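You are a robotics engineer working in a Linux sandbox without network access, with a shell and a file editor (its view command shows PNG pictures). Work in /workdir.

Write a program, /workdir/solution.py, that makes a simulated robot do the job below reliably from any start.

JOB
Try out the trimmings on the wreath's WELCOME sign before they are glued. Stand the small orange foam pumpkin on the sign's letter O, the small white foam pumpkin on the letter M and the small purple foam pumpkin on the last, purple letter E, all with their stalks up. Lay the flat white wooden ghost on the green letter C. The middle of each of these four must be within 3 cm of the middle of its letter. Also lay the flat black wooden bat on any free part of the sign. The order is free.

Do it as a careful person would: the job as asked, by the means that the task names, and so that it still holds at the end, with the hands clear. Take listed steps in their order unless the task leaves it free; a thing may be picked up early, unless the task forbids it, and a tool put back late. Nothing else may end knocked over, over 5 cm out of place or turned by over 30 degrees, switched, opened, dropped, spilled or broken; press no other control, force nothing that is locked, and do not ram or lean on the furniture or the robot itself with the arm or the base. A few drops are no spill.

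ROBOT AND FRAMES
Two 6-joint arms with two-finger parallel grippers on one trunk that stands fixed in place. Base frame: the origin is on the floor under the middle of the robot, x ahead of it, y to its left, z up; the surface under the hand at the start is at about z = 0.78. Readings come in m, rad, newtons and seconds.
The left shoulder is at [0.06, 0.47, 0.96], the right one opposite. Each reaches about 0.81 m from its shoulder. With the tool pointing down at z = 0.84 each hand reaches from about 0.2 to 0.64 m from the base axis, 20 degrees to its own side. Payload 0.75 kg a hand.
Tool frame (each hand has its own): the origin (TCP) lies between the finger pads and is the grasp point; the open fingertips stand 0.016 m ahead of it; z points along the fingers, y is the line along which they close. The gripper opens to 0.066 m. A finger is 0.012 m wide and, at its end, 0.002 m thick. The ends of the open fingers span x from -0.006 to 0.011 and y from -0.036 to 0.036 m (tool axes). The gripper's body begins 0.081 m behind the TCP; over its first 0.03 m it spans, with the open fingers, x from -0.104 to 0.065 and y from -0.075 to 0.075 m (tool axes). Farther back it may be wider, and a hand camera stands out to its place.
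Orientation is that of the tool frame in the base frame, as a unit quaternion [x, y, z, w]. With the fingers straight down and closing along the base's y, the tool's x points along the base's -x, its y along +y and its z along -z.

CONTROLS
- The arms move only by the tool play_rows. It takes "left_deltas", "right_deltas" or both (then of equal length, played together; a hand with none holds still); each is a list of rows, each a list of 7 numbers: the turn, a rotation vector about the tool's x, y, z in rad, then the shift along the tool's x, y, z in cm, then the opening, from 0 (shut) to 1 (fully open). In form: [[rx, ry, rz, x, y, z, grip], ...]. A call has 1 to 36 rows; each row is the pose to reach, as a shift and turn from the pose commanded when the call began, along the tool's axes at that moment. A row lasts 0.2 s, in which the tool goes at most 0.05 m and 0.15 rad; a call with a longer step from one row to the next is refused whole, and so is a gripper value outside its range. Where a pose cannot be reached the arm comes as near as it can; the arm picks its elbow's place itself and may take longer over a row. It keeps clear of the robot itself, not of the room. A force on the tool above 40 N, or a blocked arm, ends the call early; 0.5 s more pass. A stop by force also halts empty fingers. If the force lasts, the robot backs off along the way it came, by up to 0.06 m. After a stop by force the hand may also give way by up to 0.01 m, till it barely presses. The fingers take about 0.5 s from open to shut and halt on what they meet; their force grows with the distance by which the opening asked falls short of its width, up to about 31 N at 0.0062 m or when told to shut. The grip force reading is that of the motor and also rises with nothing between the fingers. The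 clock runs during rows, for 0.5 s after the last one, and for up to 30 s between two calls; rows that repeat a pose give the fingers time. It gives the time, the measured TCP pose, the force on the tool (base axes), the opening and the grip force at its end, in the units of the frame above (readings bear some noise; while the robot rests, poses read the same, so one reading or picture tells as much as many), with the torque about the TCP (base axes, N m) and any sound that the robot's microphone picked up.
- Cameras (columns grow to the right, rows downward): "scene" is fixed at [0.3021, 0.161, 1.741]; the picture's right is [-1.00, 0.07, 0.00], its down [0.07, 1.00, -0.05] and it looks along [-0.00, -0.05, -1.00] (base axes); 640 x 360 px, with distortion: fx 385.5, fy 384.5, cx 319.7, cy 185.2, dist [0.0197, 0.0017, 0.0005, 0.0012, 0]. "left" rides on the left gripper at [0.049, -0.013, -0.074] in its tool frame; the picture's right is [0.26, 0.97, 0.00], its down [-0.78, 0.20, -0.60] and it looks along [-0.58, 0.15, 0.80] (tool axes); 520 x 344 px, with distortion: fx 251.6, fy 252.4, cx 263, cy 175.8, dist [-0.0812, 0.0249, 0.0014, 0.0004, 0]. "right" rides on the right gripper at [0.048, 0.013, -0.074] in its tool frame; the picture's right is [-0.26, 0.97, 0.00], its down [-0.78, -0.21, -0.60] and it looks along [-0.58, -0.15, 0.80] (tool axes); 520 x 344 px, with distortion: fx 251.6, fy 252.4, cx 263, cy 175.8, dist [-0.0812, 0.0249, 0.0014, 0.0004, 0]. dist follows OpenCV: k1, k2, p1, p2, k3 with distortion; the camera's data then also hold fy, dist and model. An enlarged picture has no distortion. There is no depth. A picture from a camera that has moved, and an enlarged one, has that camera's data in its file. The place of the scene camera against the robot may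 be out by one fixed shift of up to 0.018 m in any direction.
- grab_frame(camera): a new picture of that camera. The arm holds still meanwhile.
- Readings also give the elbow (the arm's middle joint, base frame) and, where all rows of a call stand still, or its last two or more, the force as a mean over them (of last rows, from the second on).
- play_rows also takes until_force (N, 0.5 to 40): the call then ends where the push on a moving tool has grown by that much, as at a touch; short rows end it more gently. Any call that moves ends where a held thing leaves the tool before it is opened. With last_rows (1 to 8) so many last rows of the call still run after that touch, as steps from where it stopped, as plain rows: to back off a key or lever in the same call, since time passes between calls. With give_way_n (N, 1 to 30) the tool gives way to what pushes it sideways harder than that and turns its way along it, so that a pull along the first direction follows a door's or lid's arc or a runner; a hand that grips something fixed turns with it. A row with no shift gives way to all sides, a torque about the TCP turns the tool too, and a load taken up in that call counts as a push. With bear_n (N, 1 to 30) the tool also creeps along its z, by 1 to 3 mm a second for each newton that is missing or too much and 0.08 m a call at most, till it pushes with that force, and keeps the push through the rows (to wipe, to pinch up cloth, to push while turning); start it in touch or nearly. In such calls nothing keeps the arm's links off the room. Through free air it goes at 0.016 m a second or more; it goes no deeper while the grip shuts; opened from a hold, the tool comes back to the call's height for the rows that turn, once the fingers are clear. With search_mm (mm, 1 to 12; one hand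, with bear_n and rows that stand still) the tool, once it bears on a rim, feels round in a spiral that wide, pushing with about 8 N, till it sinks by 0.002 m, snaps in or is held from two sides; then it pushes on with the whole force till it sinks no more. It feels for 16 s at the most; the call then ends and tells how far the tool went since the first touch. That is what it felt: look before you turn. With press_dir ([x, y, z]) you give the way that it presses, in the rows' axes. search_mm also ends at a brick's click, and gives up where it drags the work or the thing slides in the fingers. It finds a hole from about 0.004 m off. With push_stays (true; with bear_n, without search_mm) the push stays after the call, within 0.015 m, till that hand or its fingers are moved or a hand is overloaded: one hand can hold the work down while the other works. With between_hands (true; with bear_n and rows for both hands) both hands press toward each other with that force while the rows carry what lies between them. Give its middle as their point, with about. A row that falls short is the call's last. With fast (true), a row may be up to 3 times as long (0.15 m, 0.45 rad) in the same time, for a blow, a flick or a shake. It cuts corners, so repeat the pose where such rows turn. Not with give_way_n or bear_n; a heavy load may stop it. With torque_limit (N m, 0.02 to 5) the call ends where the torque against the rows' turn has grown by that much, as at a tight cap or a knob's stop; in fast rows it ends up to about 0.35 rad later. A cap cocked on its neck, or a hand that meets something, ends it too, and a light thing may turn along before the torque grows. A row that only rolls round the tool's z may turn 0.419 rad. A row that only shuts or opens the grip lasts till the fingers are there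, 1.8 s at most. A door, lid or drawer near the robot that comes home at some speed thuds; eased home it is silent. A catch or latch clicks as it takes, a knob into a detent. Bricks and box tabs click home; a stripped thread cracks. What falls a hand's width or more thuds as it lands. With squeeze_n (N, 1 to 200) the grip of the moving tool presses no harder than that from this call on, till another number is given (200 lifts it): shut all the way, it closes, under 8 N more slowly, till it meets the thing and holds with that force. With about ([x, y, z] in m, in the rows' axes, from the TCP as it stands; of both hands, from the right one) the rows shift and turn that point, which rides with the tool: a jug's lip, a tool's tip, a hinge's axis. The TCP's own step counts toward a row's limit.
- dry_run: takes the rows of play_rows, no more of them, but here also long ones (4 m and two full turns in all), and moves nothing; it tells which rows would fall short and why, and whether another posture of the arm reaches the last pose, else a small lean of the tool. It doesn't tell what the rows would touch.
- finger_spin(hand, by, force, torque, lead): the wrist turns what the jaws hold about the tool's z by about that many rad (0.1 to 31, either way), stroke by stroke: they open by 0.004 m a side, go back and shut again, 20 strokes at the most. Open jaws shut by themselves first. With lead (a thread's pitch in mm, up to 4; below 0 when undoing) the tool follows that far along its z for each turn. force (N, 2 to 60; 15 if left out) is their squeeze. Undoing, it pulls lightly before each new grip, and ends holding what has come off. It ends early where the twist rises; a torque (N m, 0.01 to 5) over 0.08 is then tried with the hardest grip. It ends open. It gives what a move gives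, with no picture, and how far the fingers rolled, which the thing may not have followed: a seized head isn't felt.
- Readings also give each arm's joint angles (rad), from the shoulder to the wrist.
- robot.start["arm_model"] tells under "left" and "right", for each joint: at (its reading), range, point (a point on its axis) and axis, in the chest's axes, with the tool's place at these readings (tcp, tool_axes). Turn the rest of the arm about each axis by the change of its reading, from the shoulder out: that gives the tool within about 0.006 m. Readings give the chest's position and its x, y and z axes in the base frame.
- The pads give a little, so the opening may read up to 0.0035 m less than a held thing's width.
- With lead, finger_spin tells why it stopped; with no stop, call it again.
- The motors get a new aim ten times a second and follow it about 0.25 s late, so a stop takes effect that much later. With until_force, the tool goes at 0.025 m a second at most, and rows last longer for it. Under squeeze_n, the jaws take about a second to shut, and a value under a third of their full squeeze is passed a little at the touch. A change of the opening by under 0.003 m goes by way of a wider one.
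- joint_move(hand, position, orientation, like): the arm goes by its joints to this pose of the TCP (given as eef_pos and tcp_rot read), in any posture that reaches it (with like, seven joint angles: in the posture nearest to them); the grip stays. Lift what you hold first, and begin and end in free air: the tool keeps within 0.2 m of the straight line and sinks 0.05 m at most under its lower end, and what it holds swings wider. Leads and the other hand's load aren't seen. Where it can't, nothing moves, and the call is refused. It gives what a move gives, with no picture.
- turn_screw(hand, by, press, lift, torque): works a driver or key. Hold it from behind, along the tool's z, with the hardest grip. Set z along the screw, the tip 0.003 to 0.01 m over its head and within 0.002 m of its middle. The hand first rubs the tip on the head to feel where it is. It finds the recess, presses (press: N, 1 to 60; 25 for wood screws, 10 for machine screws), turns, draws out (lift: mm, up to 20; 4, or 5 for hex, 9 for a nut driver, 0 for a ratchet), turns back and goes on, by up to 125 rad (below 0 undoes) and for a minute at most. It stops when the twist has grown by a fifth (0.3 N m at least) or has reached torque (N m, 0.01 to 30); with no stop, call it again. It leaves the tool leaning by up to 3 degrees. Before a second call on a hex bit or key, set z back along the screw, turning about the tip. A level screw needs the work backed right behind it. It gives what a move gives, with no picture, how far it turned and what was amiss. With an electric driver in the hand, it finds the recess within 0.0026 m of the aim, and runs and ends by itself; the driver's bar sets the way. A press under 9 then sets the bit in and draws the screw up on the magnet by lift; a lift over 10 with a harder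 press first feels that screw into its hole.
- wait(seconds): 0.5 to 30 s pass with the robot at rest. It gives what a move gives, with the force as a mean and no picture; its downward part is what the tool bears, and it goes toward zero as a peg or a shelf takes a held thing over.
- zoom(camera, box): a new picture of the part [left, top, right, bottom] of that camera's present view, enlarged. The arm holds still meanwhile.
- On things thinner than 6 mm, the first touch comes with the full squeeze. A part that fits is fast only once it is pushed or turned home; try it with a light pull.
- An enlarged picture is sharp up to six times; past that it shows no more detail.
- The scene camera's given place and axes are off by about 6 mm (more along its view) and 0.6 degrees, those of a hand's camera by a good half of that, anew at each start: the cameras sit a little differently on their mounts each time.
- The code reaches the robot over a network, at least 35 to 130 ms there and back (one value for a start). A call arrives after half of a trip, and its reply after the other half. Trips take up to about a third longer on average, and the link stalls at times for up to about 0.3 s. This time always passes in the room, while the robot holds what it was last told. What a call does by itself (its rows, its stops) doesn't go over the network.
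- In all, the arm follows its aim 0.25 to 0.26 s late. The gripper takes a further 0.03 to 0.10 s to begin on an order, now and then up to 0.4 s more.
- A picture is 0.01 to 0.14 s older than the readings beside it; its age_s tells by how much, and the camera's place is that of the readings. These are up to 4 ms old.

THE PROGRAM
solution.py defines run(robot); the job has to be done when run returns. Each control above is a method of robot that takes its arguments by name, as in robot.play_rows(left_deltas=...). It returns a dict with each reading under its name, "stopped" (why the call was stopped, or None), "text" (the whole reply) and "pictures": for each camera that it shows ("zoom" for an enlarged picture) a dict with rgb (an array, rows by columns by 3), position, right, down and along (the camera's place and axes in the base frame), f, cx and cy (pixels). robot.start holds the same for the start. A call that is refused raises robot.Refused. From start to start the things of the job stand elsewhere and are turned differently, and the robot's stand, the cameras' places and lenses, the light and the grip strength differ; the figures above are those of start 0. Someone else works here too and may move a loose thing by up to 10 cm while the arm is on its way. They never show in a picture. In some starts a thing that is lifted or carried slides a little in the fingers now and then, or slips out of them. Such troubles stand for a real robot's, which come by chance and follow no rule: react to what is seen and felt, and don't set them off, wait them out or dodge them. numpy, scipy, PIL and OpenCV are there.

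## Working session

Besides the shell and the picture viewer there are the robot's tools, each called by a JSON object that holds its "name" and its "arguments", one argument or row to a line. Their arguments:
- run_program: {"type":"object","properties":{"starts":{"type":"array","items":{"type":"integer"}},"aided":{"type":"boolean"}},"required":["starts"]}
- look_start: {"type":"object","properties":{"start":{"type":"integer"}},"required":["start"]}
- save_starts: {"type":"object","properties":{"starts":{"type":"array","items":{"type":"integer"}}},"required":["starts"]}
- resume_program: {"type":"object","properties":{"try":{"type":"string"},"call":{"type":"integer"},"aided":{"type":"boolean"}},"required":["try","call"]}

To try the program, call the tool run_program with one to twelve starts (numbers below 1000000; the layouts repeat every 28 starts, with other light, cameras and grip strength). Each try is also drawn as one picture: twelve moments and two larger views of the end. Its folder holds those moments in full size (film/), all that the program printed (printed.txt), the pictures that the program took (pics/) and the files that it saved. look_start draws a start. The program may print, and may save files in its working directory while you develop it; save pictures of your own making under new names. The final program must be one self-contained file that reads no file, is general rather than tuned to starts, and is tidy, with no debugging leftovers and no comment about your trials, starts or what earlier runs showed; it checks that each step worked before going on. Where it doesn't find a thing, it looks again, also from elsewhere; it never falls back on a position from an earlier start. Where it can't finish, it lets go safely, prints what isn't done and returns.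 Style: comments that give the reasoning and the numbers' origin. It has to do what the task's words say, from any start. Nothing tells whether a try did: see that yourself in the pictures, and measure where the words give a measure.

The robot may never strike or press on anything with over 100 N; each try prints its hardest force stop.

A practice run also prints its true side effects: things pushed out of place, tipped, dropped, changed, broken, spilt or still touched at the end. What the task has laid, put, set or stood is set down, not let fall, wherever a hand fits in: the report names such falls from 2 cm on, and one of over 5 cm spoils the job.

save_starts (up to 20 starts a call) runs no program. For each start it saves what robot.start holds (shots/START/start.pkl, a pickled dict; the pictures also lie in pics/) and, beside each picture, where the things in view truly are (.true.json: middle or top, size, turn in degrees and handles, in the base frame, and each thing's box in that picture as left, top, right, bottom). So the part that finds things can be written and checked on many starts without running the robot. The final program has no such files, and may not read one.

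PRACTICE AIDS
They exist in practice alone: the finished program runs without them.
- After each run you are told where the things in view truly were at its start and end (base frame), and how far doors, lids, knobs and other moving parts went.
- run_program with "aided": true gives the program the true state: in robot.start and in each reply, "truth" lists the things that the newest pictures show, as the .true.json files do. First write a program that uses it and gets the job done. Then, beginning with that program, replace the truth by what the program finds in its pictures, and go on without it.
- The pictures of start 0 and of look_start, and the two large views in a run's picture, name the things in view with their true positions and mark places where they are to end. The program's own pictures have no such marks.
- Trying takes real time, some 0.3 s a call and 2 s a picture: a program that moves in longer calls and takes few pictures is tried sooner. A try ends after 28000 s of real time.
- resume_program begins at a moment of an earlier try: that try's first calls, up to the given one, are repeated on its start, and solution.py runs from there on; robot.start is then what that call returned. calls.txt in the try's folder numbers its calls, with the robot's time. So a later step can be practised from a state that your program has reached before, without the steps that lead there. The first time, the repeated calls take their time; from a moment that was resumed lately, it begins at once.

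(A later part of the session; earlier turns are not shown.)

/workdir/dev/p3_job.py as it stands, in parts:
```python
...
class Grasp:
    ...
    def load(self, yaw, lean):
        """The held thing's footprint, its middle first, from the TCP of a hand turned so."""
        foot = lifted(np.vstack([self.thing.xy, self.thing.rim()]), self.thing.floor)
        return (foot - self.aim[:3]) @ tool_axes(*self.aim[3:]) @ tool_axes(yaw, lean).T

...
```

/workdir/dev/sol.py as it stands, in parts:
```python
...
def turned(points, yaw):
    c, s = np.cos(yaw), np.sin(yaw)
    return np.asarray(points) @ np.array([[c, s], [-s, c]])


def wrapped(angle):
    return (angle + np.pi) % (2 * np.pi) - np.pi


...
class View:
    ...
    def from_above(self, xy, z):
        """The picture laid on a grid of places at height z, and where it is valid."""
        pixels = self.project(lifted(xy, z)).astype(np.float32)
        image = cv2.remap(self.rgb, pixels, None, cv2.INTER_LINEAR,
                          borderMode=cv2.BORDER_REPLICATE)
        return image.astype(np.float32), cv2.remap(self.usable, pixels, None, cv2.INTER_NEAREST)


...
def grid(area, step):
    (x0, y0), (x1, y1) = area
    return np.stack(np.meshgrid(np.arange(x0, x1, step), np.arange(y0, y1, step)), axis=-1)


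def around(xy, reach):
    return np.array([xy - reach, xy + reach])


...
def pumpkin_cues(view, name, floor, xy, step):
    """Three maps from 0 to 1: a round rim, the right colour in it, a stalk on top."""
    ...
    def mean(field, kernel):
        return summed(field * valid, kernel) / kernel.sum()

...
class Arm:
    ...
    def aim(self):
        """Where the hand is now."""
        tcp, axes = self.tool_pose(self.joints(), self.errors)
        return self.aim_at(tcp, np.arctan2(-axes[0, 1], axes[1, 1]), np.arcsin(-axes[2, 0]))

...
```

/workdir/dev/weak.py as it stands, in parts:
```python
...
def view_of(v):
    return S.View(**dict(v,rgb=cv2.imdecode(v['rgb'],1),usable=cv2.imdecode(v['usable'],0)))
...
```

```bash
cd /workdir; cat dev/crops.py; python3 dev/crops.py 015_start57:35,52 015_start77:26,27,36 015_start73:7,8 015_start80:7,8
```

```text
import sys,pickle,numpy as np,cv2
sys.path.insert(0,'dev'); import sol as S
from weak import view_of
ims=[]
for a in sys.argv[1:]:
    d,ix=a.split(':'); L=pickle.load(open('runs/'+d+'/log.pkl','rb'))
    for i in map(int,ix.split(',')):
        v,name,area,known,found,truth=L[i]; f=found[0]
        im,val=view_of(v).from_above(S.grid(S.around(f['xy'],0.06),0.0004)[:300,:300],f['floor']+(0.003 if name in S.OUTLINES else 0.018))
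        im=np.ascontiguousarray(im[...,::-1].astype('uint8')); im[val==0]=(60,0,0)
        tl=[t.get('tilt') for t in (truth or []) if 'centre' in t and np.hypot(*(np.array(t['centre'][:2])-f['xy']))<0.04 and t['name']!='welcome sign']
        cv2.putText(im,'%s#%d %s %.2f %s'%(d.split('start')[1],i,name[:6],f['score'],tl),(2,14),0,0.5,(0,255,0),1); cv2.circle(im,(150,150),2,(0,0,255),-1); ims.append(im)
ims+=[0*ims[0]]*(-len(ims)%5)
cv2.imwrite('m.png',np.vstack([np.hstack(ims[k:k+5]) for k in range(0,len(ims),5)]))
```

View /workdir/m.png

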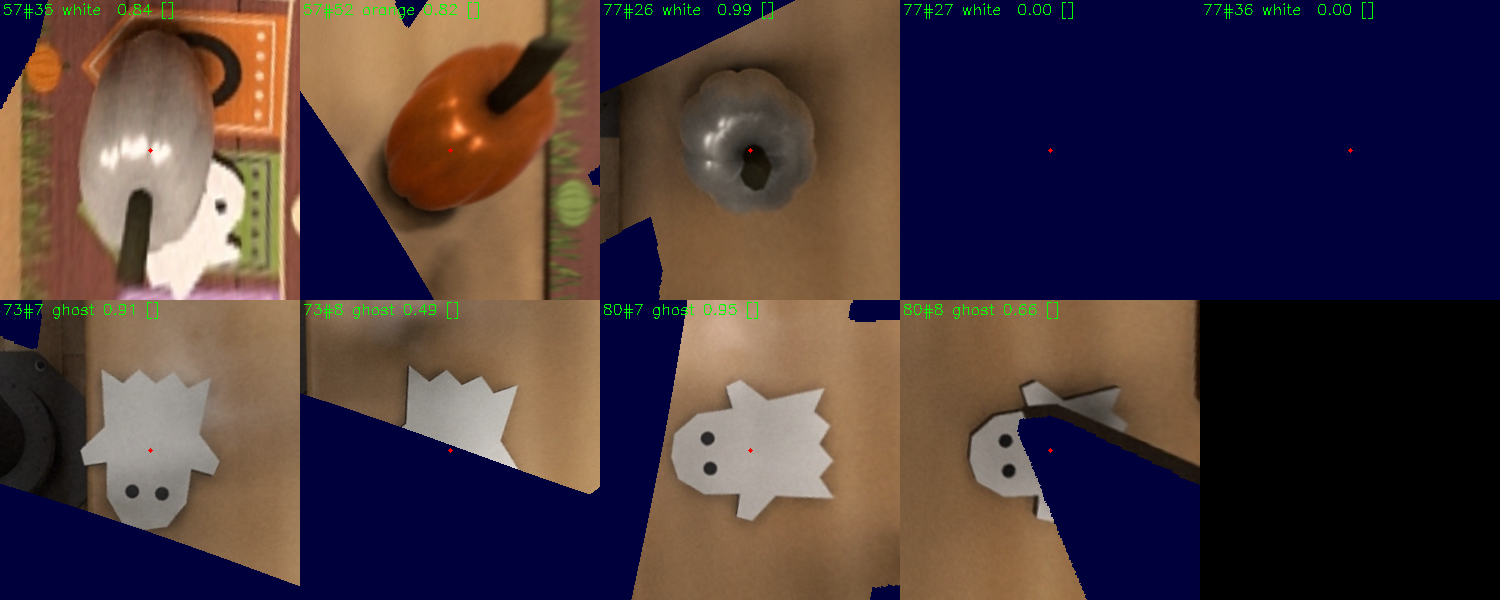

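```bash
cd /workdir; cat dev/weak.py; cat > /tmp/a.py <<'E'
import sys,pickle,numpy as np,cv2
sys.path.insert(0,'dev'); import sol as S
from weak import view_of
L=pickle.load(open('runs/015_start77/log.pkl','rb'))
ims=[]
for i in (26,27,35,36):
    v,name,area,known,found,_=L[i]; V=view_of(v); ims.append(V.rgb[...,::-1])
    c=area.mean(0)
    im,val=V.from_above(S.grid(S.around(c,0.017),0.001),0.798)
    print(i,name,c,np.percentile(im.reshape(-1,3),[20,50,80],axis=0))
    xy=S.grid(S.around(c,0.06),0.0008); r,co,st=S.pumpkin_cues(V,name,S.TABLE,xy,0.0008); k=np.unravel_index(r.argmax(),r.shape); print(r[k],co[k],st[k])
cv2.imwrite('m.png',np.vstack([np.hstack(ims[:2]),np.hstack(ims[2:])]))
E
python3 /tmp/a.py; grep -n "white" runs/015_start77/out.txt | cut -c1-120 | head -30
```

```text
import sys,pickle,glob,numpy as np,cv2
sys.path.insert(0,'dev'); import sol as S
def view_of(v):
    return S.View(**dict(v,rgb=cv2.imdecode(v['rgb'],1),usable=cv2.imdecode(v['usable'],0)))
if __name__=='__main__':
    items=[]
    for d in sys.argv[1:]:
        seen=set()
        for i,(v,name,area,known,found,truth) in enumerate(pickle.load(open(d+'/log.pkl','rb'))):
            if name=='sign' or not found: continue
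            f=found[0]; rel=f['score']/(0.93 if name in S.OUTLINES else 1.1)
            key=(name,v['position'][2]>1.4,tuple(np.round(f['xy']/0.03)))
            items.append((rel,d,i,v,name,f,key))
    items.sort(key=lambda x:x[0]); ims=[]; seen=set()
    for rel,d,i,v,name,f,key in items:
        if (d,key) in seen: continue
        seen.add((d,key))
        vv=view_of(v); im,val=vv.from_above(S.grid(S.around(f['xy'],0.06),0.0005)[:240,:240],f['floor']+(0.003 if name in S.OUTLINES else 0.018))
        im=np.ascontiguousarray(im[...,::-1].astype('uint8')); im[val==0]=(60,0,0)
        cv2.putText(im,'%s#%d %s %s %.2f'%(d.split('start')[1],i,'S' if key[1] else 'H',name[:6],f['score']),(2,14),0,0.5,(0,255,0),1)
        if 'cues' in f: cv2.putText(im,' '.join('%.2f'%c for c in f['cues']),(2,232),0,0.5,(0,255,0),1)
        cv2.circle(im,(120,120),2,(0,0,255),-1); ims.append(im)
        if len(ims)==18: break
    ims+=[0*ims[0]]*(18-len(ims))
    cv2.imwrite('m.png',np.vstack([np.hstack(ims[k:k+6]) for k in (0,6,12)]))
26 white pumpkin [ 0.2 -0.1] [[55.  50.  44. ]
 [76.  69.  62.5]
 [97.  91.  83. ]]
0.73467606 0.6661401 0.4961176
27 white pumpkin [ 0.2 -0.1] [[51. 46. 40.]
 [61. 56. 49.]
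 [74. 67. 61.]]
0.69380707 0.25989822 0.61233735
35 white pumpkin [ 0.2 -0.1] [[41. 37. 31.]
 [74. 68. 60.]
 [90. 82. 74.]]
0.74748904 0.6628676 0.48582888
36 white pumpkin [ 0.2 -0.1] [[29. 25. 21.]
 [45. 41. 35.]
 [58. 53. 47.]]
0.70034015 0.13799013 0.5871639
30:  find#4 S white pumpkin [240.8 -85.2] yaw -186 score 1.08/0.00 up 1 same 0.00
56:  find#13 S white pumpkin [241.6 -84.8] yaw -186 score 1.06/0.00 up 1 same 0.00
85:  find#22 S white pumpkin [241.6 -84.8] yaw -186 score 1.08/0.00 up 1 same 0.00
88:plan white pumpkin cost 0.6 right [242.  -82.7 803.4  80.   10. ] relay False
90:  find#25 H white pumpkin [245.6 -73.6] yaw -186 score 0.94/0.04 up 1 same 0.00
92:  find#26 H white pumpkin [247.6 -74. ] yaw -186 score 0.99/0.00 up 1 same 0.00
94:  find#27 H white pumpkin [  97.6 -236. ] yaw -186 score 0.00/0.00 up 0 same 0.00
100:  find#31 S white pumpkin [241.6 -84.8] yaw -186 score 1.06/0.00 up 1 same 0.00
103:plan white pumpkin cost 0.7 right [241.2 -82.7 803.4 100.   10. ] relay False
105:  find#34 H white pumpkin [244.  -73.2] yaw -186 score 0.95/0.00 up 1 same 0.00
107:  find#35 H white pumpkin [242.8 -72.8] yaw -186 score 1.01/0.07 up 1 same 0.00
109:  find#36 H white pumpkin [  92.8 -234.8] yaw -186 score 0.00/0.00 up 0 same 0.00
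115:  find#40 S white pumpkin [241.6 -84.4] yaw -186 score 1.08/0.00 up 1 same 0.00
118:plan white pumpkin cost 0.8 right [242.9 -82.8 803.4  50.   10. ] relay False
120:  find#43 H white pumpkin [248.  -76.4] yaw -186 score 0.99/0.00 up 1 same 0.00
122:  find#44 H white pumpkin [246.  -76.8] yaw -186 score 1.00/0.00 up 1 same 0.00
124:  find#45 H white pumpkin [250.  -76.8] yaw -186 score 0.94/0.00 up 1 same 0.00
126:  grip white pumpkin w 46.4 f 10.9 off [1.3 2.1 0.9] F [-3.5, -6.4, 4.0] t 237.2
128:  grip white pumpkin w 46.4 f 11.5 off [-0.9 -0.4 15.8] F [-22.4, -18.1, 0.4] t 241.7
135:  grip white pumpkin w 66.0 f 0.1 off [0. 0. 0.] F [-1.1, -1.4, 0.9] t 250.9
142:  find#50 S white pumpkin [479.2 -74.3] yaw -186 score 0.93/0.00 up 1 same 0.08
167:  find#59 S white pumpkin [479.6 -74. ] yaw -186 score 0.92/0.52 up 1 same 0.05
191:  find#68 S white pumpkin [478.  -76.8] yaw -186 score 0.93/0.65 up 1 same 0.09
```

View /workdir/m.png

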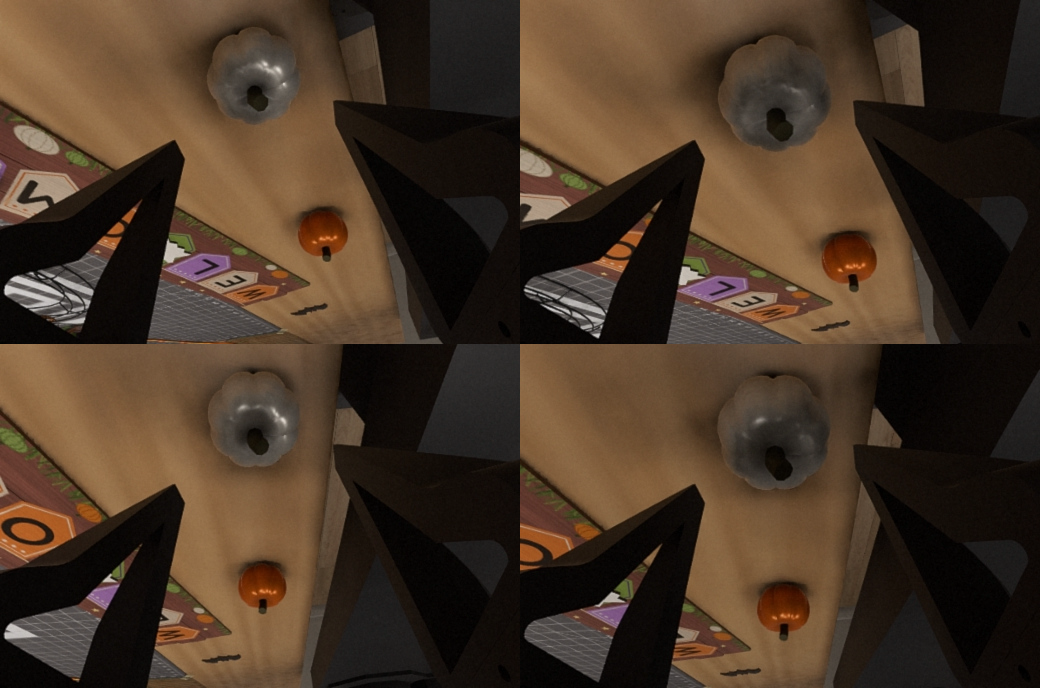

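```bash
cd /workdir; for s in 72 82 57; do echo == $s; grep -E "^plan|S sign|S white" runs/015_start$s/out.txt | sed -e 's/  */ /g' | cut -c1-90; done
```

```text
== 72
 find#0 S sign [539.2 70.4] yaw -90 score 0.66/0.00 up 1 same 0.00
 find#1 S sign [539.2 70.4] yaw -90 score 0.66/0.00 up 1 same 0.00
 find#4 S white pumpkin [ 342.8 -104. ] yaw -186 score 1.06/0.00 up 1 same 0.00
plan ghost cost 1.6 left [446.2 115.6 796. -1. 0. ] relay False
 find#9 S sign [540. 68.8] yaw -90 score 0.47/0.00 up 1 same 0.00
 find#10 S sign [539.2 70.4] yaw -90 score 0.65/0.00 up 1 same 0.00
 find#13 S white pumpkin [ 342.8 -104. ] yaw -186 score 1.07/0.00 up 1 same 0.00
plan purple pumpkin cost 0.4 right [ 412.9 -392. 803.4 10. 10. ] relay False
 find#18 S sign [540. 68.8] yaw -89 score 0.53/0.00 up 1 same 0.00
 find#19 S sign [537.4 69.8] yaw -90 score 0.63/0.00 up 1 same 0.00
 find#22 S white pumpkin [ 342.4 -104. ] yaw -186 score 1.05/0.57 up 1 same 0.00
plan white pumpkin cost 0.8 right [ 343.4 -102.8 803.6 50. 15. ] relay False
 find#27 S sign [538.2 68.2] yaw -90 score 0.51/0.00 up 1 same 0.00
 find#28 S sign [542.2 66.8] yaw -90 score 0.62/0.00 up 1 same 0.00
 find#31 S white pumpkin [543.6 -78. ] yaw -186 score 0.96/0.58 up 1 same 0.09
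plan white pumpkin cost 1.7 right [543.6 -76.9 807.7 90. 20. ] relay False
 find#37 S sign [543. 64.] yaw -89 score 0.49/0.00 up 1 same 0.00
 find#38 S sign [541.6 65.6] yaw -90 score 0.61/0.00 up 1 same 0.00
 find#41 S white pumpkin [544.8 -70. ] yaw -186 score 0.83/0.00 up 1 same -0.23
plan orange pumpkin cost 1.8 left [337.2 140.7 803.8 -50. 25. ] relay False
 find#46 S sign [542.4 65.2] yaw -90 score 0.48/0.00 up 1 same 0.00
 find#47 S sign [541.6 66.8] yaw -90 score 0.60/0.00 up 1 same 0.00
 find#50 S white pumpkin [547.2 -76.8] yaw -186 score 0.97/0.57 up 1 same -0.15
plan bat cost 0.8 left [439.1 401.8 796. 73.5 0. ] relay False
 find#55 S sign [542.4 66.4] yaw -90 score 0.52/0.00 up 1 same 0.00
 find#56 S sign [541.6 66.8] yaw -90 score 0.56/0.00 up 1 same 0.00
 find#59 S white pumpkin [547.2 -76.8] yaw -186 score 0.98/0.56 up 1 same -0.15
== 82
 find#0 S sign [541.6 252.8] yaw -96 score 0.61/0.00 up 1 same 0.00
 find#1 S sign [541.6 252.8] yaw -96 score 0.61/0.00 up 1 same 0.00
 find#4 S white pumpkin [362.8 -56. ] yaw -186 score 1.07/0.00 up 1 same 0.00
plan ghost cost 0.2 left [405.2 278.3 796. 11. 0. ] relay False
 find#9 S sign [542.4 251.2] yaw -96 score 0.49/0.00 up 1 same 0.00
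 find#10 S sign [541.6 252.8] yaw -96 score 0.60/0.00 up 1 same 0.00
 find#13 S white pumpkin [362.4 -56. ] yaw -186 score 1.07/0.00 up 1 same 0.00
plan purple pumpkin cost 2.1 right [ 524.1 -164. 803.8 30. 30. ] relay False
 find#18 S sign [542.4 254.8] yaw -96 score 0.59/0.00 up 1 same 0.00
 find#19 S sign [541.6 252.8] yaw -96 score 0.59/0.00 up 1 same 0.00
 find#22 S white pumpkin [362.8 -56. ] yaw -186 score 1.07/0.00 up 1 same 0.00
plan white pumpkin cost 0.4 left [363.8 -57.8 803.4 -60. 10. ] relay False
 find#27 S sign [542.4 251.2] yaw -96 score 0.44/0.00 up 1 same 0.00
 find#28 S sign [547.6 257.6] yaw -96 score 0.55/0.00 up 1 same 0.00
 find#31 S white pumpkin [534. 142.8] yaw -186 score 1.01/0.00 up 1 same 0.12
plan white pumpkin cost 0.2 left [535.9 140.5 807. -50. 0. ] relay False
 find#36 S sign [548.4 256. ] yaw -96 score 0.45/0.00 up 1 same 0.00
 find#37 S sign [553.6 259.4] yaw -95 score 0.58/0.00 up 1 same 0.00
 find#40 S white pumpkin [542.9 131.6] yaw -186 score 1.00/0.00 up 1 same -0.14
plan orange pumpkin cost 0.3 left [354.7 156.9 803. -50. 0. ] relay False
 find#45 S sign [552. 259.] yaw -96 score 0.41/0.00 up 1 same 0.00
 find#46 S sign [552.4 259.4] yaw -95 score 0.57/0.00 up 1 same 0.00
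 find#49 S white pumpkin [542.8 132. ] yaw -186 score 1.02/0.00 up 1 same -0.15
plan bat cost 0.1 left [417.8 474.5 796. 18.5 0. ] relay False
 find#54 S sign [553.8 260.2] yaw -95 score 0.57/0.00 up 1 same 0.00
 find#55 S sign [552.4 259.4] yaw -95 score 0.51/0.00 up 1 same 0.00
 find#58 S white pumpkin [542.8 132. ] yaw -186 score 1.01/0.00 up 1 same -0.15
== 57
 find#0 S sign [522.4 65.6] yaw -90 score 0.53/0.00 up 1 same 0.00
 find#1 S sign [522.4 65.6] yaw -90 score 0.52/0.00 up 1 same 0.00
 find#4 S white pumpkin [ 352.8 -210. ] yaw -186 score 1.11/0.00 up 1 same 0.00
plan ghost cost 6.0 left [309. 248.1 796. -98. 0. ] relay False
 find#9 S sign [523.8 65.2] yaw -90 score 0.44/0.00 up 1 same 0.00
 find#10 S sign [522.4 65.6] yaw -90 score 0.51/0.00 up 1 same 0.00
 find#13 S white pumpkin [ 352.8 -209.6] yaw -186 score 1.11/0.00 up 1 same 0.00
plan purple pumpkin cost 0.4 right [ 453.7 -393.2 803.4 10. 10. ] relay False
 find#18 S sign [523.2 65.2] yaw -90 score 0.52/0.00 up 1 same 0.00
 find#19 S sign [522.4 65.6] yaw -90 score 0.49/0.00 up 1 same 0.00
 find#22 S white pumpkin [ 352.8 -210. ] yaw -186 score 1.11/0.36 up 1 same 0.00
plan white pumpkin cost 1.0 right [ 353.6 -209.3 803.7 40. 20. ] relay False
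 find#28 S sign [523.2 66.4] yaw -90 score 0.44/0.00 up 1 same 0.00
 find#29 S sign [522.4 65.6] yaw -90 score 0.46/0.00 up 1 same 0.00
 find#32 S white pumpkin [522. -78.8] yaw -186 score 0.94/0.38 up 1 same 0.19
plan white pumpkin cost 1.8 right [521.9 -78.2 807.8 100. 25. ] relay False
 find#36 S sign [522.4 65.6] yaw -90 score 0.48/0.00 up 1 same 0.00
 find#39 S white pumpkin [508. -0.4] yaw -186 score 1.03/0.46 up 1 same 0.13
plan white pumpkin cost 1.3 right [508.4 0.1 807.8 50. 25. ] relay False
 find#44 S sign [523.2 66.4] yaw -90 score 0.46/0.00 up 1 same 0.00
 find#45 S sign [522.4 65.6] yaw -90 score 0.47/0.00 up 1 same 0.00
 find#48 S white pumpkin [531.4 -66.3] yaw -186 score 0.94/0.39 up 1 same 0.30
plan orange pumpkin cost 3.1 left [385.7 113.9 803.8 -50. 30. ] relay False
 find#53 S sign [522.4 65.6] yaw -90 score 0.47/0.00 up 1 same 0.00
 find#56 S white pumpkin [531. -66.3] yaw -186 score 0.95/0.37 up 1 same 0.30
plan orange pumpkin cost 3.2 left [385.3 114. 803.8 -30. 30. ] relay False
 find#63 S sign [523.8 65.2] yaw -90 score 0.43/0.00 up 1 same 0.00
 find#64 S sign [522.4 65.6] yaw -90 score 0.49/0.00 up 1 same 0.00
 find#67 S white pumpkin [531. -66.3] yaw -186 score 0.95/0.49 up 1 same 0.28
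plan bat cost 0.1 left [490.7 383.1 796. -47. 0. ] relay False
 find#72 S sign [524.4 65.2] yaw -90 score 0.37/0.00 up 1 same 0.00
 find#73 S sign [522.4 65.6] yaw -90 score 0.49/0.00 up 1 same 0.00
 find#76 S white pumpkin [531.2 -66.4] yaw -186 score 0.94/0.50 up 1 same 0.28
```

```bash
cd /workdir; cat > /tmp/a.py <<'E'
import json,glob,numpy as np,collections
near=collections.defaultdict(list)
for k in range(28):
    ts={}
    for kk in (k,k+28):
      for f in glob.glob(f'shots/{kk}/pics/*.true.json'):
        for t in json.load(open(f))['things']:
            c=t.get('centre') or t.get('top')
            if c is None: continue
            ts[(t['name'],round(c[1],2))]=(c,t)
    o=''
    for (n,_),(c,t) in sorted(ts.items(),key=lambda x:x[1][0][1]):
        if n in('wooden ghost','wooden bat','welcome sign','foam pumpkin'): o+=' %s(%d,%d%s)'%(n.split()[1][:2],c[0]*1000,c[1]*1000,',%d'%t['yaw'] if 'sign' in n else '')
        elif c[0]<0.56 and abs(c[1])<0.4 and c[2]>0.7: near[n].append((k,round(c[0],2),round(c[1],2)))
    print(k,o)
print(dict(near))
E
python3 /tmp/a.py
```

```text
0  pu(468,-216) pu(345,-144) pu(277,-8) si(484,60,-90) gh(328,108) ba(467,363)
1  pu(462,-395) pu(368,-210) si(534,60,-90) pu(401,108) gh(324,228) ba(503,375)
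2  pu(444,-359) pu(296,-103) pu(330,30) si(483,127,91) gh(318,225) ba(387,385)
3  pu(393,-342) pu(235,-113) si(403,92,89) pu(231,104) gh(273,273) ba(322,400)
4  pu(428,-290) pu(240,12) si(417,96,84) pu(279,103) gh(270,292) ba(296,420)
5  pu(493,-368) pu(325,-117) si(477,34,-87) pu(326,62) gh(307,222) ba(312,298)
6  pu(414,-264) pu(275,-126) pu(276,28) si(484,110,-90) gh(366,199) ba(392,459)
7  pu(487,-329) pu(292,-71) pu(348,105) si(467,129,-96) gh(365,268) ba(298,444)
8  pu(366,-281) pu(295,-134) pu(318,-63) gh(354,31) si(478,87,-88) ba(328,379)
9  pu(350,-366) pu(296,-202) pu(261,2) si(420,35,86) gh(287,169) ba(281,281)
10  pu(434,-360) pu(314,-254) si(484,10,-90) pu(285,21) gh(350,120) ba(288,275)
11  pu(414,-313) pu(302,-149) pu(302,75) si(484,110,-90) gh(312,296) ba(378,408)
12  pu(420,-323) pu(336,-209) pu(308,-80) si(484,10,-90) gh(340,136) ba(285,373)
13  pu(432,-323) pu(287,-63) pu(319,38) si(476,74,-89) gh(363,191) ba(289,430)
14  pu(340,-327) pu(220,-96) pu(242,15) si(405,72,91) gh(231,139) ba(261,369)
15  pu(422,-370) pu(266,-195) pu(243,-24) si(428,59,90) gh(256,78) ba(239,156)
16  pu(407,-400) pu(342,-114) si(534,60,-90) gh(422,105) pu(335,130) ba(434,386)
17  pu(416,-373) pu(276,-176) pu(297,-6) si(463,19,82) gh(276,152) ba(425,357)
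18  pu(401,-278) pu(295,-148) si(480,64,-87) pu(277,115) gh(319,195) ba(397,476)
19  pu(480,-282) pu(401,-232) pu(276,65) si(467,78,-96) gh(286,165) ba(444,374)
20  pu(430,-234) pu(336,-163) si(484,60,-90) pu(352,63) gh(366,155) ba(271,424)
21  pu(414,-308) pu(252,-95) si(447,48,-78) pu(263,85) gh(227,213) ba(372,396)
22  pu(360,-196) pu(229,-51) pu(258,96) gh(231,208) si(425,221,-93) ba(253,414)
23  pu(493,-345) pu(346,-100) pu(299,55) si(475,64,94) gh(279,173) ba(299,373)
24  pu(356,-172) pu(293,-34) pu(332,34) si(479,78,90) gh(298,265) ba(412,472)
25  pu(381,-209) pu(296,-114) pu(309,4) si(501,126,-77) gh(298,199) ba(352,449)
26  pu(501,-167) pu(401,-76) pu(328,155) si(515,247,-96) gh(393,275) ba(388,467)
27  pu(483,-317) pu(275,-152) pu(321,54) si(453,75,78) gh(327,196) ba(389,486)
{'sign face': [(0, 0.48, -0.06), (1, 0.53, -0.06), (2, 0.48, 0.25), (3, 0.41, 0.21), (4, 0.43, 0.22), (5, 0.48, -0.09), (6, 0.48, -0.01), (7, 0.45, 0.01), (8, 0.48, -0.04), (8, 0.48, -0.03), (9, 0.43, 0.16), (10, 0.48, -0.11), (11, 0.48, -0.01), (12, 0.48, -0.11), (13, 0.48, -0.05), (14, 0.4, 0.19), (15, 0.43, 0.18), (16, 0.53, -0.06), (17, 0.48, 0.14), (18, 0.49, -0.06), (19, 0.46, -0.04), (20, 0.48, -0.06), (21, 0.47, -0.07), (22, 0.42, 0.1), (23, 0.47, 0.18), (24, 0.48, 0.2), (25, 0.53, 0.01), (26, 0.5, 0.13), (27, 0.48, 0.19)]}
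```

```bash
cd /workdir; python3 dev/crops.py 015_start72:31,41,50 015_start82:31,40 015_start57:32,39,48 015_start77:50,68; awk '/find#24 /,/find#28 /' runs/015_start82/out.txt | tail -n +4 | cut -c1-170; awk '/find#35 /,/find#37 /' runs/015_start82/out.txt | cut -c1-170;  echo; awk '/find#26 /,/find#28 /' runs/015_start72/out.txt | cut -c1-170; awk '/find#36 /,/find#38 /' runs/015_start72/out.txt | cut -c1-170
```

```text
  find#25 H white pumpkin [367.2 -62.4] yaw -186 score 1.01/0.34 up 1 same 0.00
    move l [365. -58. 843. -60.  10.] err [-0.7 -1.7  2.3 -0.1  0.2] lead [  3.  -8. -10.  -1. -11.   2.] F [-13.3, 23.4, 0.6] t 180.6
  find#26 H white pumpkin [372.  -64.4] yaw -186 score 0.95/0.31 up 1 same 0.00
    move l [373. -66. 803. -60.  10.] err [-0.8 -0.3 -0.2  0.1  0.2] lead [ -2.  -5. -18.  -1.  -3.  -2.] F [-12.7, 20.9, 3.3] t 183.0
  grip white pumpkin w 45.2 f 11.7 off [ 0.7 -1.8  1. ] F [-8.3, 14.9, 3.9] t 185.3
    move l [536. 122. 826. -60.  10.] err [-2.7  0.8 -0.9  0.1 -0.1] lead [ -2.  -1. -27.  -5.  11.   0.] F [-20.2, 13.8, 0.3] t 190.3
  grip white pumpkin w 45.2 f 11.2 off [-2.7  0.8 17.1] F [-20.2, 13.8, 0.3] t 190.3
  find#27 S sign [542.4 251.2] yaw -96 score 0.44/0.00 up 1 same 0.00
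    move l [533. 123. 814. -60.  10.] err [ 0.1  1.7 -4.8 -0.1 -0.4] lead [-1. -8.  2.  1. -6.  2.] F [2.7, -1.9, 6.2] t 194.5
    nudge -3.0 at [533.4 124.6 807.6] ez 809.3 F [4.3, -2.8, 6.0] T [0.14, 0.34, 0.01]
    nudge -3.0 at [533.7 124.5 805.2] ez 805.9 F [4.6, -2.9, 5.4] T [0.15, 0.33, -0.05]
    nudge -3.0 at [534.  124.3 804.8] ez 805.8 F [6.7, -4.6, 9.6] T [0.49, 0.16, -0.03]
    nudge 9.0 at [533.5 124.6 804.7] ez 805.9 F [0.5, -1.5, 2.4] T [0.01, -0.56, -0.06]
  grip white pumpkin w 66.0 f 0.0 off [0. 0. 0.] F [1.4, -2.7, 1.8] t 199.8
    move l [532. 124. 875. -60.  10.] err [ 1.2  0.8 -0.  -0.  -0.5] lead [ -2. -52. -12.   3.  -3.   1.] F [5.2, -4.0, -6.4] t 202.2
    move l [534. 125. 930. -60.   9.] err [ 0.5  0.3 -0.5 -0.1  0.3] lead [ -1. -49. -20.   2.   6.   5.] F [-0.9, 1.1, -9.5] t 204.0
    move l [ 220.  700. 1000.   45.    0.] err [ 1.4 -0.5  2.9 -0.1  0.1] lead [ -7.   2. -13.   3.  -2.  -5.] F [-4.6, -10.4, -6.2] t 209.8
  find#28 S sign [547.6 257.6] yaw -96 score 0.55/0.00 up 1 same 0.00
  find#35 H white pumpkin [539.2 138.8] yaw -186 score 0.85/0.52 up 1 same 0.06
    move l [541. 137. 807. -50.   0.] err [-1.6  1.8 -2.7 -0.  -0.8] lead [  3. -11.  -3.  -1.  -9.   7.] F [-17.9, 13.0, 3.5] t 229.7
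  grip white pumpkin w 47.2 f 11.0 off [-1.4  1.6 -2.4] F [-16.3, 11.9, 2.8] t 232.0
    move l [543. 126. 823. -70.   0.] err [-0.6  0.9 -1.7  0.3 -0.5] lead [  2. -11.  -6.   0.  -5.  -4.] F [-23.2, 17.9, 1.6] t 234.5
  grip white pumpkin w 47.2 f 10.7 off [-0.6  0.9 16.3] F [-23.2, 17.9, 1.6] t 234.5
  find#36 S sign [548.4 256. ] yaw -96 score 0.45/0.00 up 1 same 0.00
    move l [542. 127. 811. -70.  -1.] err [ 0.5 -1.3  5.1  0.3  0.3] lead [ 2. -7.  1.  0. -5.  1.] F [2.9, -1.2, 5.4] t 238.4
    nudge -3.0 at [542.2 124.4 812.8] ez 812.0 F [4.7, -2.1, 5.3] T [0.2, 0.27, -0.06]
    nudge -3.0 at [541.9 124.5 809.3] ez 809.7 F [5.8, -3.7, 5.8] T [0.2, 0.29, -0.07]
    nudge -3.0 at [541.1 125.2 805.2] ez 805.4 F [-0.7, 1.4, 4.3] T [0.14, 0.18, -0.02]
    nudge -3.0 at [540.8 125.4 804.1] ez 803.7 F [-6.8, 6.1, 5.9] T [0.17, 0.27, -0.06]
    nudge -3.0 at [542.1 124.4 804.7] ez 803.3 F [11.1, -7.8, 10.6] T [0.36, 0.21, 0.01]
    nudge 9.9 at [541.2 125.1 804.1] ez 803.7 F [-3.2, 3.4, 3.2] T [-0.19, -0.51, 0.0]
  grip white pumpkin w 66.0 f 0.1 off [0. 0. 0.] F [-8.4, 6.0, 0.4] t 245.7
    move l [540. 125. 875. -70.  -1.] err [-1.5 -0.  -7.1  0.4 -0.5] lead [  1. -55. -13.   3.   1.  -5.] F [-2.8, 1.5, -8.8] t 248.1
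    move l [538. 125. 930. -69.  -1.] err [-0.5  0.4  1.3 -0.   0.2] lead [  2.  -4. -22.  -1.   4.  -3.] F [-24.9, 18.6, -5.2] t 250.0
    move l [ 220.  700. 1000.   45.    0.] err [ 0.8  2.8  3.3 -0.1  0.6] lead [  2.  -5. -11.  -1.   3.   3.] F [-4.8, -11.0, -7.3] t 256.0
  find#37 S sign [553.6 259.4] yaw -95 score 0.58/0.00 up 1 same 0.00

  find#26 H white pumpkin [350.4 -98.8] yaw -186 score 0.98/0.12 up 1 same 0.00
    move r [351. -98. 804.  50.  15.] err [ 0.5 -1.9  0.3 -0.  -0.4] lead [ -0.  -2.  -9.   1. -12.   1.] F [-9.1, -10.8, 4.1] t 194.9
  grip white pumpkin w 45.0 f 10.7 off [ 2.6 -0.2  0.5] F [-9.0, -10.1, 3.0] t 197.3
    move r [545. -58. 826.  70.  15.] err [-0.5 -0.9 -3.8 -0.7 -0.2] lead [ -5.  -1. -27.   5.  14.  -8.] F [-25.2, -18.2, 0.9] t 201.5
  grip white pumpkin w 45.0 f 11.0 off [-0.5 -0.9 14.2] F [-25.2, -18.2, 0.9] t 201.5
  find#27 S sign [538.2  68.2] yaw -90 score 0.51/0.00 up 1 same 0.00
    move r [544. -59. 814.  69.  15.] err [ 0.2 -0.5 -2.9  0.   0. ] lead [-3. -5. -4.  1.  2. -4.] F [-1.8, 1.0, 5.0] t 205.6
    nudge -3.0 at [545.2 -60.2 808.8] ez 807.9 F [3.0, 2.6, 5.4] T [-0.24, 0.22, 0.03]
    nudge -3.0 at [544.7 -60.2 805.8] ez 803.9 F [-6.1, -4.5, 6.0] T [-0.34, 0.25, 0.04]
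    nudge -3.0 at [545.5 -59.8 804. ] ez 803.6 F [9.8, 8.0, 7.9] T [-0.52, 0.21, -0.01]
    nudge 9.6 at [544.8 -60.2 805.3] ez 803.7 F [-6.6, -3.8, 1.5] T [0.1, -0.41, -0.04]
  grip white pumpkin w 65.9 f 0.1 off [0. 0. 0.] F [-9.0, -6.1, -0.1] t 211.9
    move r [544. -60. 875.  70.  15.] err [-0.   1.5 -4.5  0.2 -0.7] lead [ -1. -65.  17.  -0. -15.  -2.] F [22.1, 16.7, -3.4] t 214.4
    move r [544. -59. 930.  70.  14.] err [ 0.  -0.4 -4.9  0.1 -0.1] lead [  1. -63.   7.  -5.  -7.   2.] F [10.6, 9.0, -4.4] t 216.2
    move r [ 220. -700. 1000.  -45.    0.] err [-4.8  3.2 -5.5  0.3 -0.7] lead [  0.   3. -16.  -0.   0.   2.] F [-5.0, 10.8, -4.7] t 222.5
  find#28 S sign [542.2  66.8] yaw -90 score 0.62/0.00 up 1 same 0.00
  find#36 H white pumpkin [544.4 -66. ] yaw -186 score 0.70/0.53 up 1 same -0.05
    move r [544. -65. 808.  90.  20.] err [0.6 0.5 1.2 0.1 0.1] lead [  0. -13.   4.   6. -13.   3.] F [-24.2, -17.1, 3.3] t 245.6
  grip white pumpkin w 45.4 f 11.0 off [0.9 0.7 0.4] F [-19.2, -12.8, 2.6] t 248.2
    move r [550. -61. 826.  80.  20.] err [-1.2 -0.3 -2.3 -0.2 -0. ] lead [ -6. -54.  -4.   6.  -1.  -4.] F [28.5, 19.8, -4.6] t 252.2
  grip white pumpkin w 45.4 f 10.7 off [-1.2 -0.3 15.7] F [28.5, 19.8, -4.6] t 252.2
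  find#37 S sign [543.  64.] yaw -89 score 0.49/0.00 up 1 same 0.00
    move r [549. -61. 814.  80.  20.] err [ 1.4 -1.7  2.2  0.   0.1] lead [ -0. -12.   3.   1. -11.   1.] F [-6.7, -3.1, 3.8] t 256.0
    nudge -3.0 at [550.8 -62.6 814.8] ez 813.4 F [-3.1, -2.4, 5.0] T [-0.25, 0.23, 0.11]
    nudge -3.0 at [551.6 -62.5 812.3] ez 811.3 F [3.5, 2.5, 5.5] T [-0.22, 0.2, 0.06]
    nudge -3.0 at [550.6 -63.1 809.1] ez 808.0 F [5.5, 4.1, 3.9] T [-0.24, 0.19, 0.07]
    nudge -3.0 at [550.1 -63.3 805.8] ez 805.1 F [-3.1, -3.0, 5.6] T [-0.28, 0.21, 0.12]
    nudge -3.0 at [550.6 -62.6 806. ] ez 805.0 F [-11.8, -8.6, 7.0] T [-0.35, 0.23, 0.06]
    nudge 8.8 at [550.  -62.9 806.2] ez 805.1 F [-10.5, -6.6, 1.0] T [0.12, -0.32, -0.05]
  grip white pumpkin w 65.9 f 0.1 off [0. 0. 0.] F [-8.7, -6.7, -0.2] t 264.3
    move r [550. -63. 876.  80.  20.] err [-0.3 -3.5 -0.1 -0.3 -0.3] lead [ -1. -49.  -9.   2.   0.   1.] F [-3.4, -2.0, -7.8] t 266.7
    move r [549. -67. 930.  80.  20.] err [ 0.6  0.7 -0.7  0.1  0. ] lead [ -1. -57.   4.   1.  -6.   0.] F [15.0, 10.2, -2.0] t 268.7
    move r [ 220. -700. 1000.  -45.    0.] err [-2.2  4.1 -0.1  0.3  0.1] lead [ -4.   4. -12.   4.  -4.  -2.] F [-5.7, 8.5, -4.5] t 274.9
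  find#38 S sign [541.6  65.6] yaw -90 score 0.61/0.00 up 1 same 0.00
```

View /workdir/m.png

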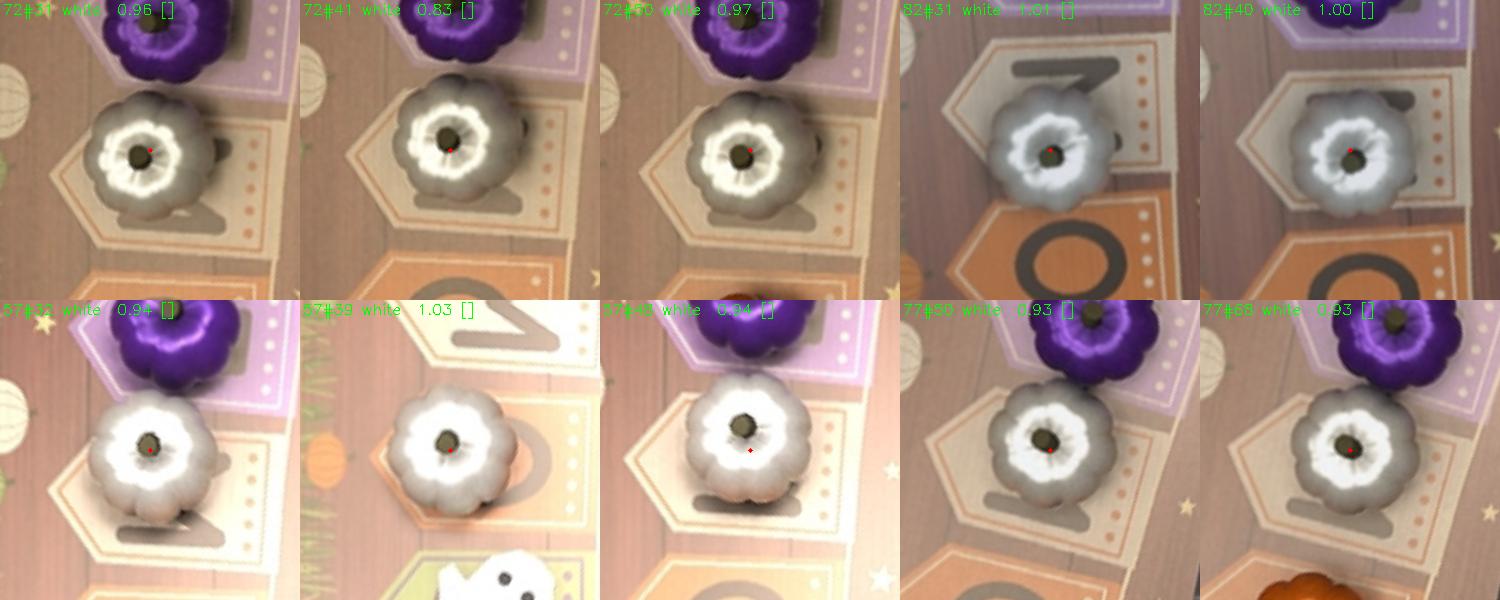

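```bash
cd /workdir; cat > dev/bias.py <<'E'
import re,glob,sys,pickle,numpy as np
sys.path.insert(0,'dev')
import sol as S
def f(s): return np.array(s.replace(',',' ').split(),float)
out=[]
for r in sorted(glob.glob(sys.argv[1])):
    n=int(r.split('start')[1]); scene={}; cur=None; sign=None
    for l in open(r+'/out.txt'):
        m=re.match(r'\s+find#\d+ ([SH]) ([a-z ]+) \[(.*?)\] yaw (\S+) score ([\d.]+)',l)
        if m and m[1]=='S':
            if m[2]=='sign': sign=f(m[3]); continue
            scene[m[2]]=f(m[3]); surv=sign
            if cur and cur.get('rel') is not None and cur['name']==m[2]:
                a,p=cur['aim'],cur['rel']; sh=np.array([60,470 if cur['side']=='l' else -470]); o=1 if cur['side']=='l' else -1
                def st(a): return np.hypot(*(a[:2]-sh-200*np.sin(a[4]*S.DEG)*S.turned([1,0],a[3]*S.DEG)))
                def tw(a): return o*S.wrapped(a[3]*S.DEG-np.arctan2(*(a[:2]-sh)[::-1]))/S.DEG
                d1=S.turned(cur['hand']-cur['scene'],-a[3]*S.DEG); d2=S.turned(scene[m[2]]-p[:2],-p[3]*S.DEG)
                out.append((m[2],a[4],'%2d %s %-6s L%2.0f st %3.0f tw %4.0f hand-scene %5.1f %5.1f w %.0f | st %3.0f tw %4.0f placed-aim %5.1f %5.1f sign %4.1f'%(n,cur['side'],m[2][:6],a[4],st(a),tw(a),*d1,cur['w'],st(p),tw(p),*d2,np.hypot(*(sign-cur['sign'])))))
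                cur=None
        mm=re.match(r'\s+move (\w) \[(.*?)\] err \[(.*?)\]',l)
        if mm: side,aim=mm[1],f(mm[2])+f(mm[3])
        mm=re.match(r'\s+nudge \S+ at \[(.*?)\]',l)
        if mm: aim=np.r_[f(mm[1]),aim[3:]]
        if m and m[1]=='H' and m[2] in scene: cur=dict(name=m[2],hand=f(m[3]),scene=scene[m[2]],aim=aim,side=side,k=0,sign=surv)
        mm=re.match(r'\s+grip .* w ([\d.]+)',l)
        if mm and cur:
            cur['k']+=1
            if cur['k']==1: cur['w']=float(mm[1])
            if cur['k']==3: cur['rel']=aim
for o in sorted(out):
    if 'pump' in o[0] or len(sys.argv)>2: print(o[2])
E
python3 dev/bias.py 'runs/015_*'; python3 - <<'E'
import json
for t in json.load(open('/workdir/shots/0/pics/000_scene.true.json'))['things']:
    if 'pumpkin' in t['name']: print(t)
E
```

```text
78 l orange L-0 st 438 tw   23 hand-scene   0.0   0.0 w 48 | st 494 tw  -39 placed-aim  -2.3   1.7 sign  0.0
80 l orange L-0 st 519 tw   -2 hand-scene  -1.0   0.6 w 47 | st 531 tw  -21 placed-aim  -3.1  -0.2 sign  1.2
65 l orange L-0 st 584 tw   -1 hand-scene  63.1 -14.9 w 48 | st 526 tw  -34 placed-aim  -3.3   2.0 sign  1.8
70 l orange L-0 st 498 tw   48 hand-scene   0.4   0.1 w 48 | st 484 tw   -5 placed-aim  -2.6  -2.0 sign  0.0
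73 l orange L-0 st 546 tw    4 hand-scene   2.4   1.8 w 48 | st 578 tw  -15 placed-aim  -2.6   0.5 sign  0.0
83 l orange L 0 st 489 tw   -1 hand-scene  -0.2  -0.3 w 48 | st 516 tw  -30 placed-aim  -2.3  -0.1 sign  0.0
71 l orange L 0 st 539 tw   40 hand-scene   0.2   0.5 w 49 | st 516 tw  -16 placed-aim  -3.8   1.8 sign  1.2
82 l orange L 0 st 432 tw   -4 hand-scene   3.4  -0.2 w 48 | st 563 tw  -50 placed-aim  -7.0  -0.5 sign  1.2
77 r orange L15 st 542 tw    1 hand-scene  -1.2   0.9 w 47 | st 572 tw  -31 placed-aim  -2.0  -1.1 sign  0.6
76 l orange L20 st 429 tw    4 hand-scene  -1.9  -1.0 w 47 | st 587 tw  -11 placed-aim  -0.7   0.1 sign  0.0
72 l orange L25 st 329 tw    0 hand-scene   0.1  -1.7 w 47 | st 589 tw   -7 placed-aim  -4.2   1.8 sign  1.2
57 l orange L30 st 373 tw   18 hand-scene  -3.5  -2.0 w 47 | st 565 tw  -15 placed-aim  -0.0  -0.8 sign  0.0
71 r purple L-0 st 386 tw   -7 hand-scene   2.6   1.2 w 45 | st 559 tw   10 placed-aim  -4.2  -3.4 sign  3.8
77 r purple L-0 st 395 tw    5 hand-scene   4.4  -2.0 w 48 | st 561 tw   18 placed-aim  -5.2   0.2 sign  0.8
65 r purple L-0 st 313 tw   -2 hand-scene   2.3  -0.8 w 46 | st 541 tw   10 placed-aim  -3.2  -3.6 sign  0.0
70 r purple L 0 st 317 tw   -4 hand-scene  -1.0   1.5 w 48 | st 556 tw   13 placed-aim  -2.4  -0.4 sign  0.0
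73 r purple L 0 st 367 tw    3 hand-scene   0.9   0.6 w 49 | st 544 tw   16 placed-aim  -1.8   0.3 sign  0.0
76 r purple L 0 st 443 tw    1 hand-scene  -0.1  -1.8 w 49 | st 558 tw    6 placed-aim  -3.1   1.8 sign  0.0
70 l purple L 4 st 583 tw   -4 hand-scene   1.3   1.5 w 49 | st 370 tw   -7 placed-aim  -3.1  -1.1 sign  0.0
83 r purple L 5 st 422 tw    1 hand-scene   0.8  -0.3 w 47 | st 559 tw   13 placed-aim  -3.1  -1.7 sign  0.0
80 r purple L10 st 378 tw   -6 hand-scene   5.4  -0.1 w 49 | st 570 tw   -2 placed-aim  -7.0   0.3 sign  1.2
72 r purple L10 st 324 tw    2 hand-scene   5.0  -1.3 w 47 | st 566 tw    5 placed-aim  -8.3  -0.4 sign  1.9
83 l purple L10 st 556 tw    4 hand-scene  -0.5  -0.6 w 50 | st 426 tw  -14 placed-aim   1.4  -0.8 sign  0.0
57 r purple L10 st 362 tw    1 hand-scene   3.3  -1.8 w 49 | st 553 tw    5 placed-aim  -5.0  -1.2 sign  0.0
78 r purple L15 st 339 tw    1 hand-scene  11.3  -2.7 w 45 | st 560 tw   13 placed-aim -13.8  -0.4 sign  0.0
80 l purple L15 st 574 tw    1 hand-scene   0.4  -0.8 w 48 | st 399 tw  -13 placed-aim  -0.4  -0.9 sign  1.2
65 l purple L15 st 570 tw   -3 hand-scene   2.3   0.0 w 49 | st 386 tw   -5 placed-aim  -6.6   1.4 sign  0.0
71 l purple L15 st 570 tw   -4 hand-scene   2.4  -1.4 w 48 | st 371 tw   -8 placed-aim  -3.1   1.6 sign  0.0
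73 l purple L20 st 594 tw   -4 hand-scene   1.8   0.8 w 48 | st 432 tw   -8 placed-aim  -1.3   1.0 sign  0.0
82 r purple L30 st 440 tw    3 hand-scene   5.6   0.0 w 47 | st 611 tw    9 placed-aim  -8.1   1.2 sign  0.0
80 l white  L-0 st 560 tw  -14 hand-scene  -3.1  -1.5 w 49 | st 488 tw  -27 placed-aim  -0.8   2.3 sign  0.0
78 l white  L 0 st 558 tw   73 hand-scene   0.8   2.8 w 49 | st 537 tw  -13 placed-aim  -1.4  -0.1 sign  0.0
82 l white  L 0 st 584 tw  -16 hand-scene   6.4   1.4 w 47 | st 594 tw  -34 placed-aim  -5.5   3.8 sign  6.3
70 l white  L 5 st 590 tw   74 hand-scene   2.4   0.0 w 46 | st 418 tw  -31 placed-aim  -5.8  -3.4 sign  0.0
76 r white  L10 st 374 tw   -4 hand-scene   3.7  -3.2 w 49 | st 567 tw  -39 placed-aim  -7.9   1.0 sign  0.0
77 r white  L10 st 396 tw   15 hand-scene  11.2  -1.5 w 46 | st 559 tw  -46 placed-aim -10.6  -1.2 sign  2.4
82 l white  L10 st 575 tw    0 hand-scene  11.9   3.8 w 45 | st 556 tw  -24 placed-aim -15.5   9.5 sign  7.7
72 r white  L15 st 407 tw    2 hand-scene   9.1  -2.9 w 45 | st 590 tw  -29 placed-aim -17.0  -5.3 sign  5.7
72 r white  L20 st 579 tw  -52 hand-scene  12.0  -0.8 w 45 | st 586 tw  -40 placed-aim  -7.9   3.9 sign  1.3
57 r white  L20 st 321 tw    1 hand-scene  12.0  -0.7 w 47 | st 568 tw  -39 placed-aim -15.5   3.6 sign  0.0
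83 l white  L20 st 573 tw    1 hand-scene   1.6  -0.2 w 48 | st 453 tw  -57 placed-aim  -5.5   2.8 sign  0.0
57 r white  L25 st 556 tw   -4 hand-scene   4.0  -2.4 w 47 | st 560 tw  -39 placed-aim  -3.7  -0.2 sign  0.0
65 l white  L35 st 594 tw    1 hand-scene  12.7   2.2 w 48 | st 518 tw  102 placed-aim   0.1  -1.0 sign  0.0
71 l white  L35 st 583 tw    3 hand-scene  13.1  -1.4 w 48 | st 497 tw   99 placed-aim  -0.7  -0.8 sign  1.2
{'name': 'foam pumpkin', 'centre': [0.345, -0.144, 0.804], 'size': [0.05, 0.048, 0.049], 'yaw': 114.0, 'tilt': 0, 'foot_top_z': [0.78, 0.829], 'box': [281, 70, 302, 91]}
{'name': 'foam pumpkin', 'centre': [0.277, -0.008, 0.804], 'size': [0.05, 0.048, 0.049], 'yaw': 23.0, 'tilt': 0, 'foot_top_z': [0.78, 0.829], 'box': [312, 123, 333, 144]}
{'name': 'foam pumpkin', 'centre': [0.468, -0.216, 0.804], 'size': [0.05, 0.048, 0.049], 'yaw': -108.0, 'tilt': 0, 'foot_top_z': [0.78, 0.829], 'box': [230, 45, 248, 66]}
```

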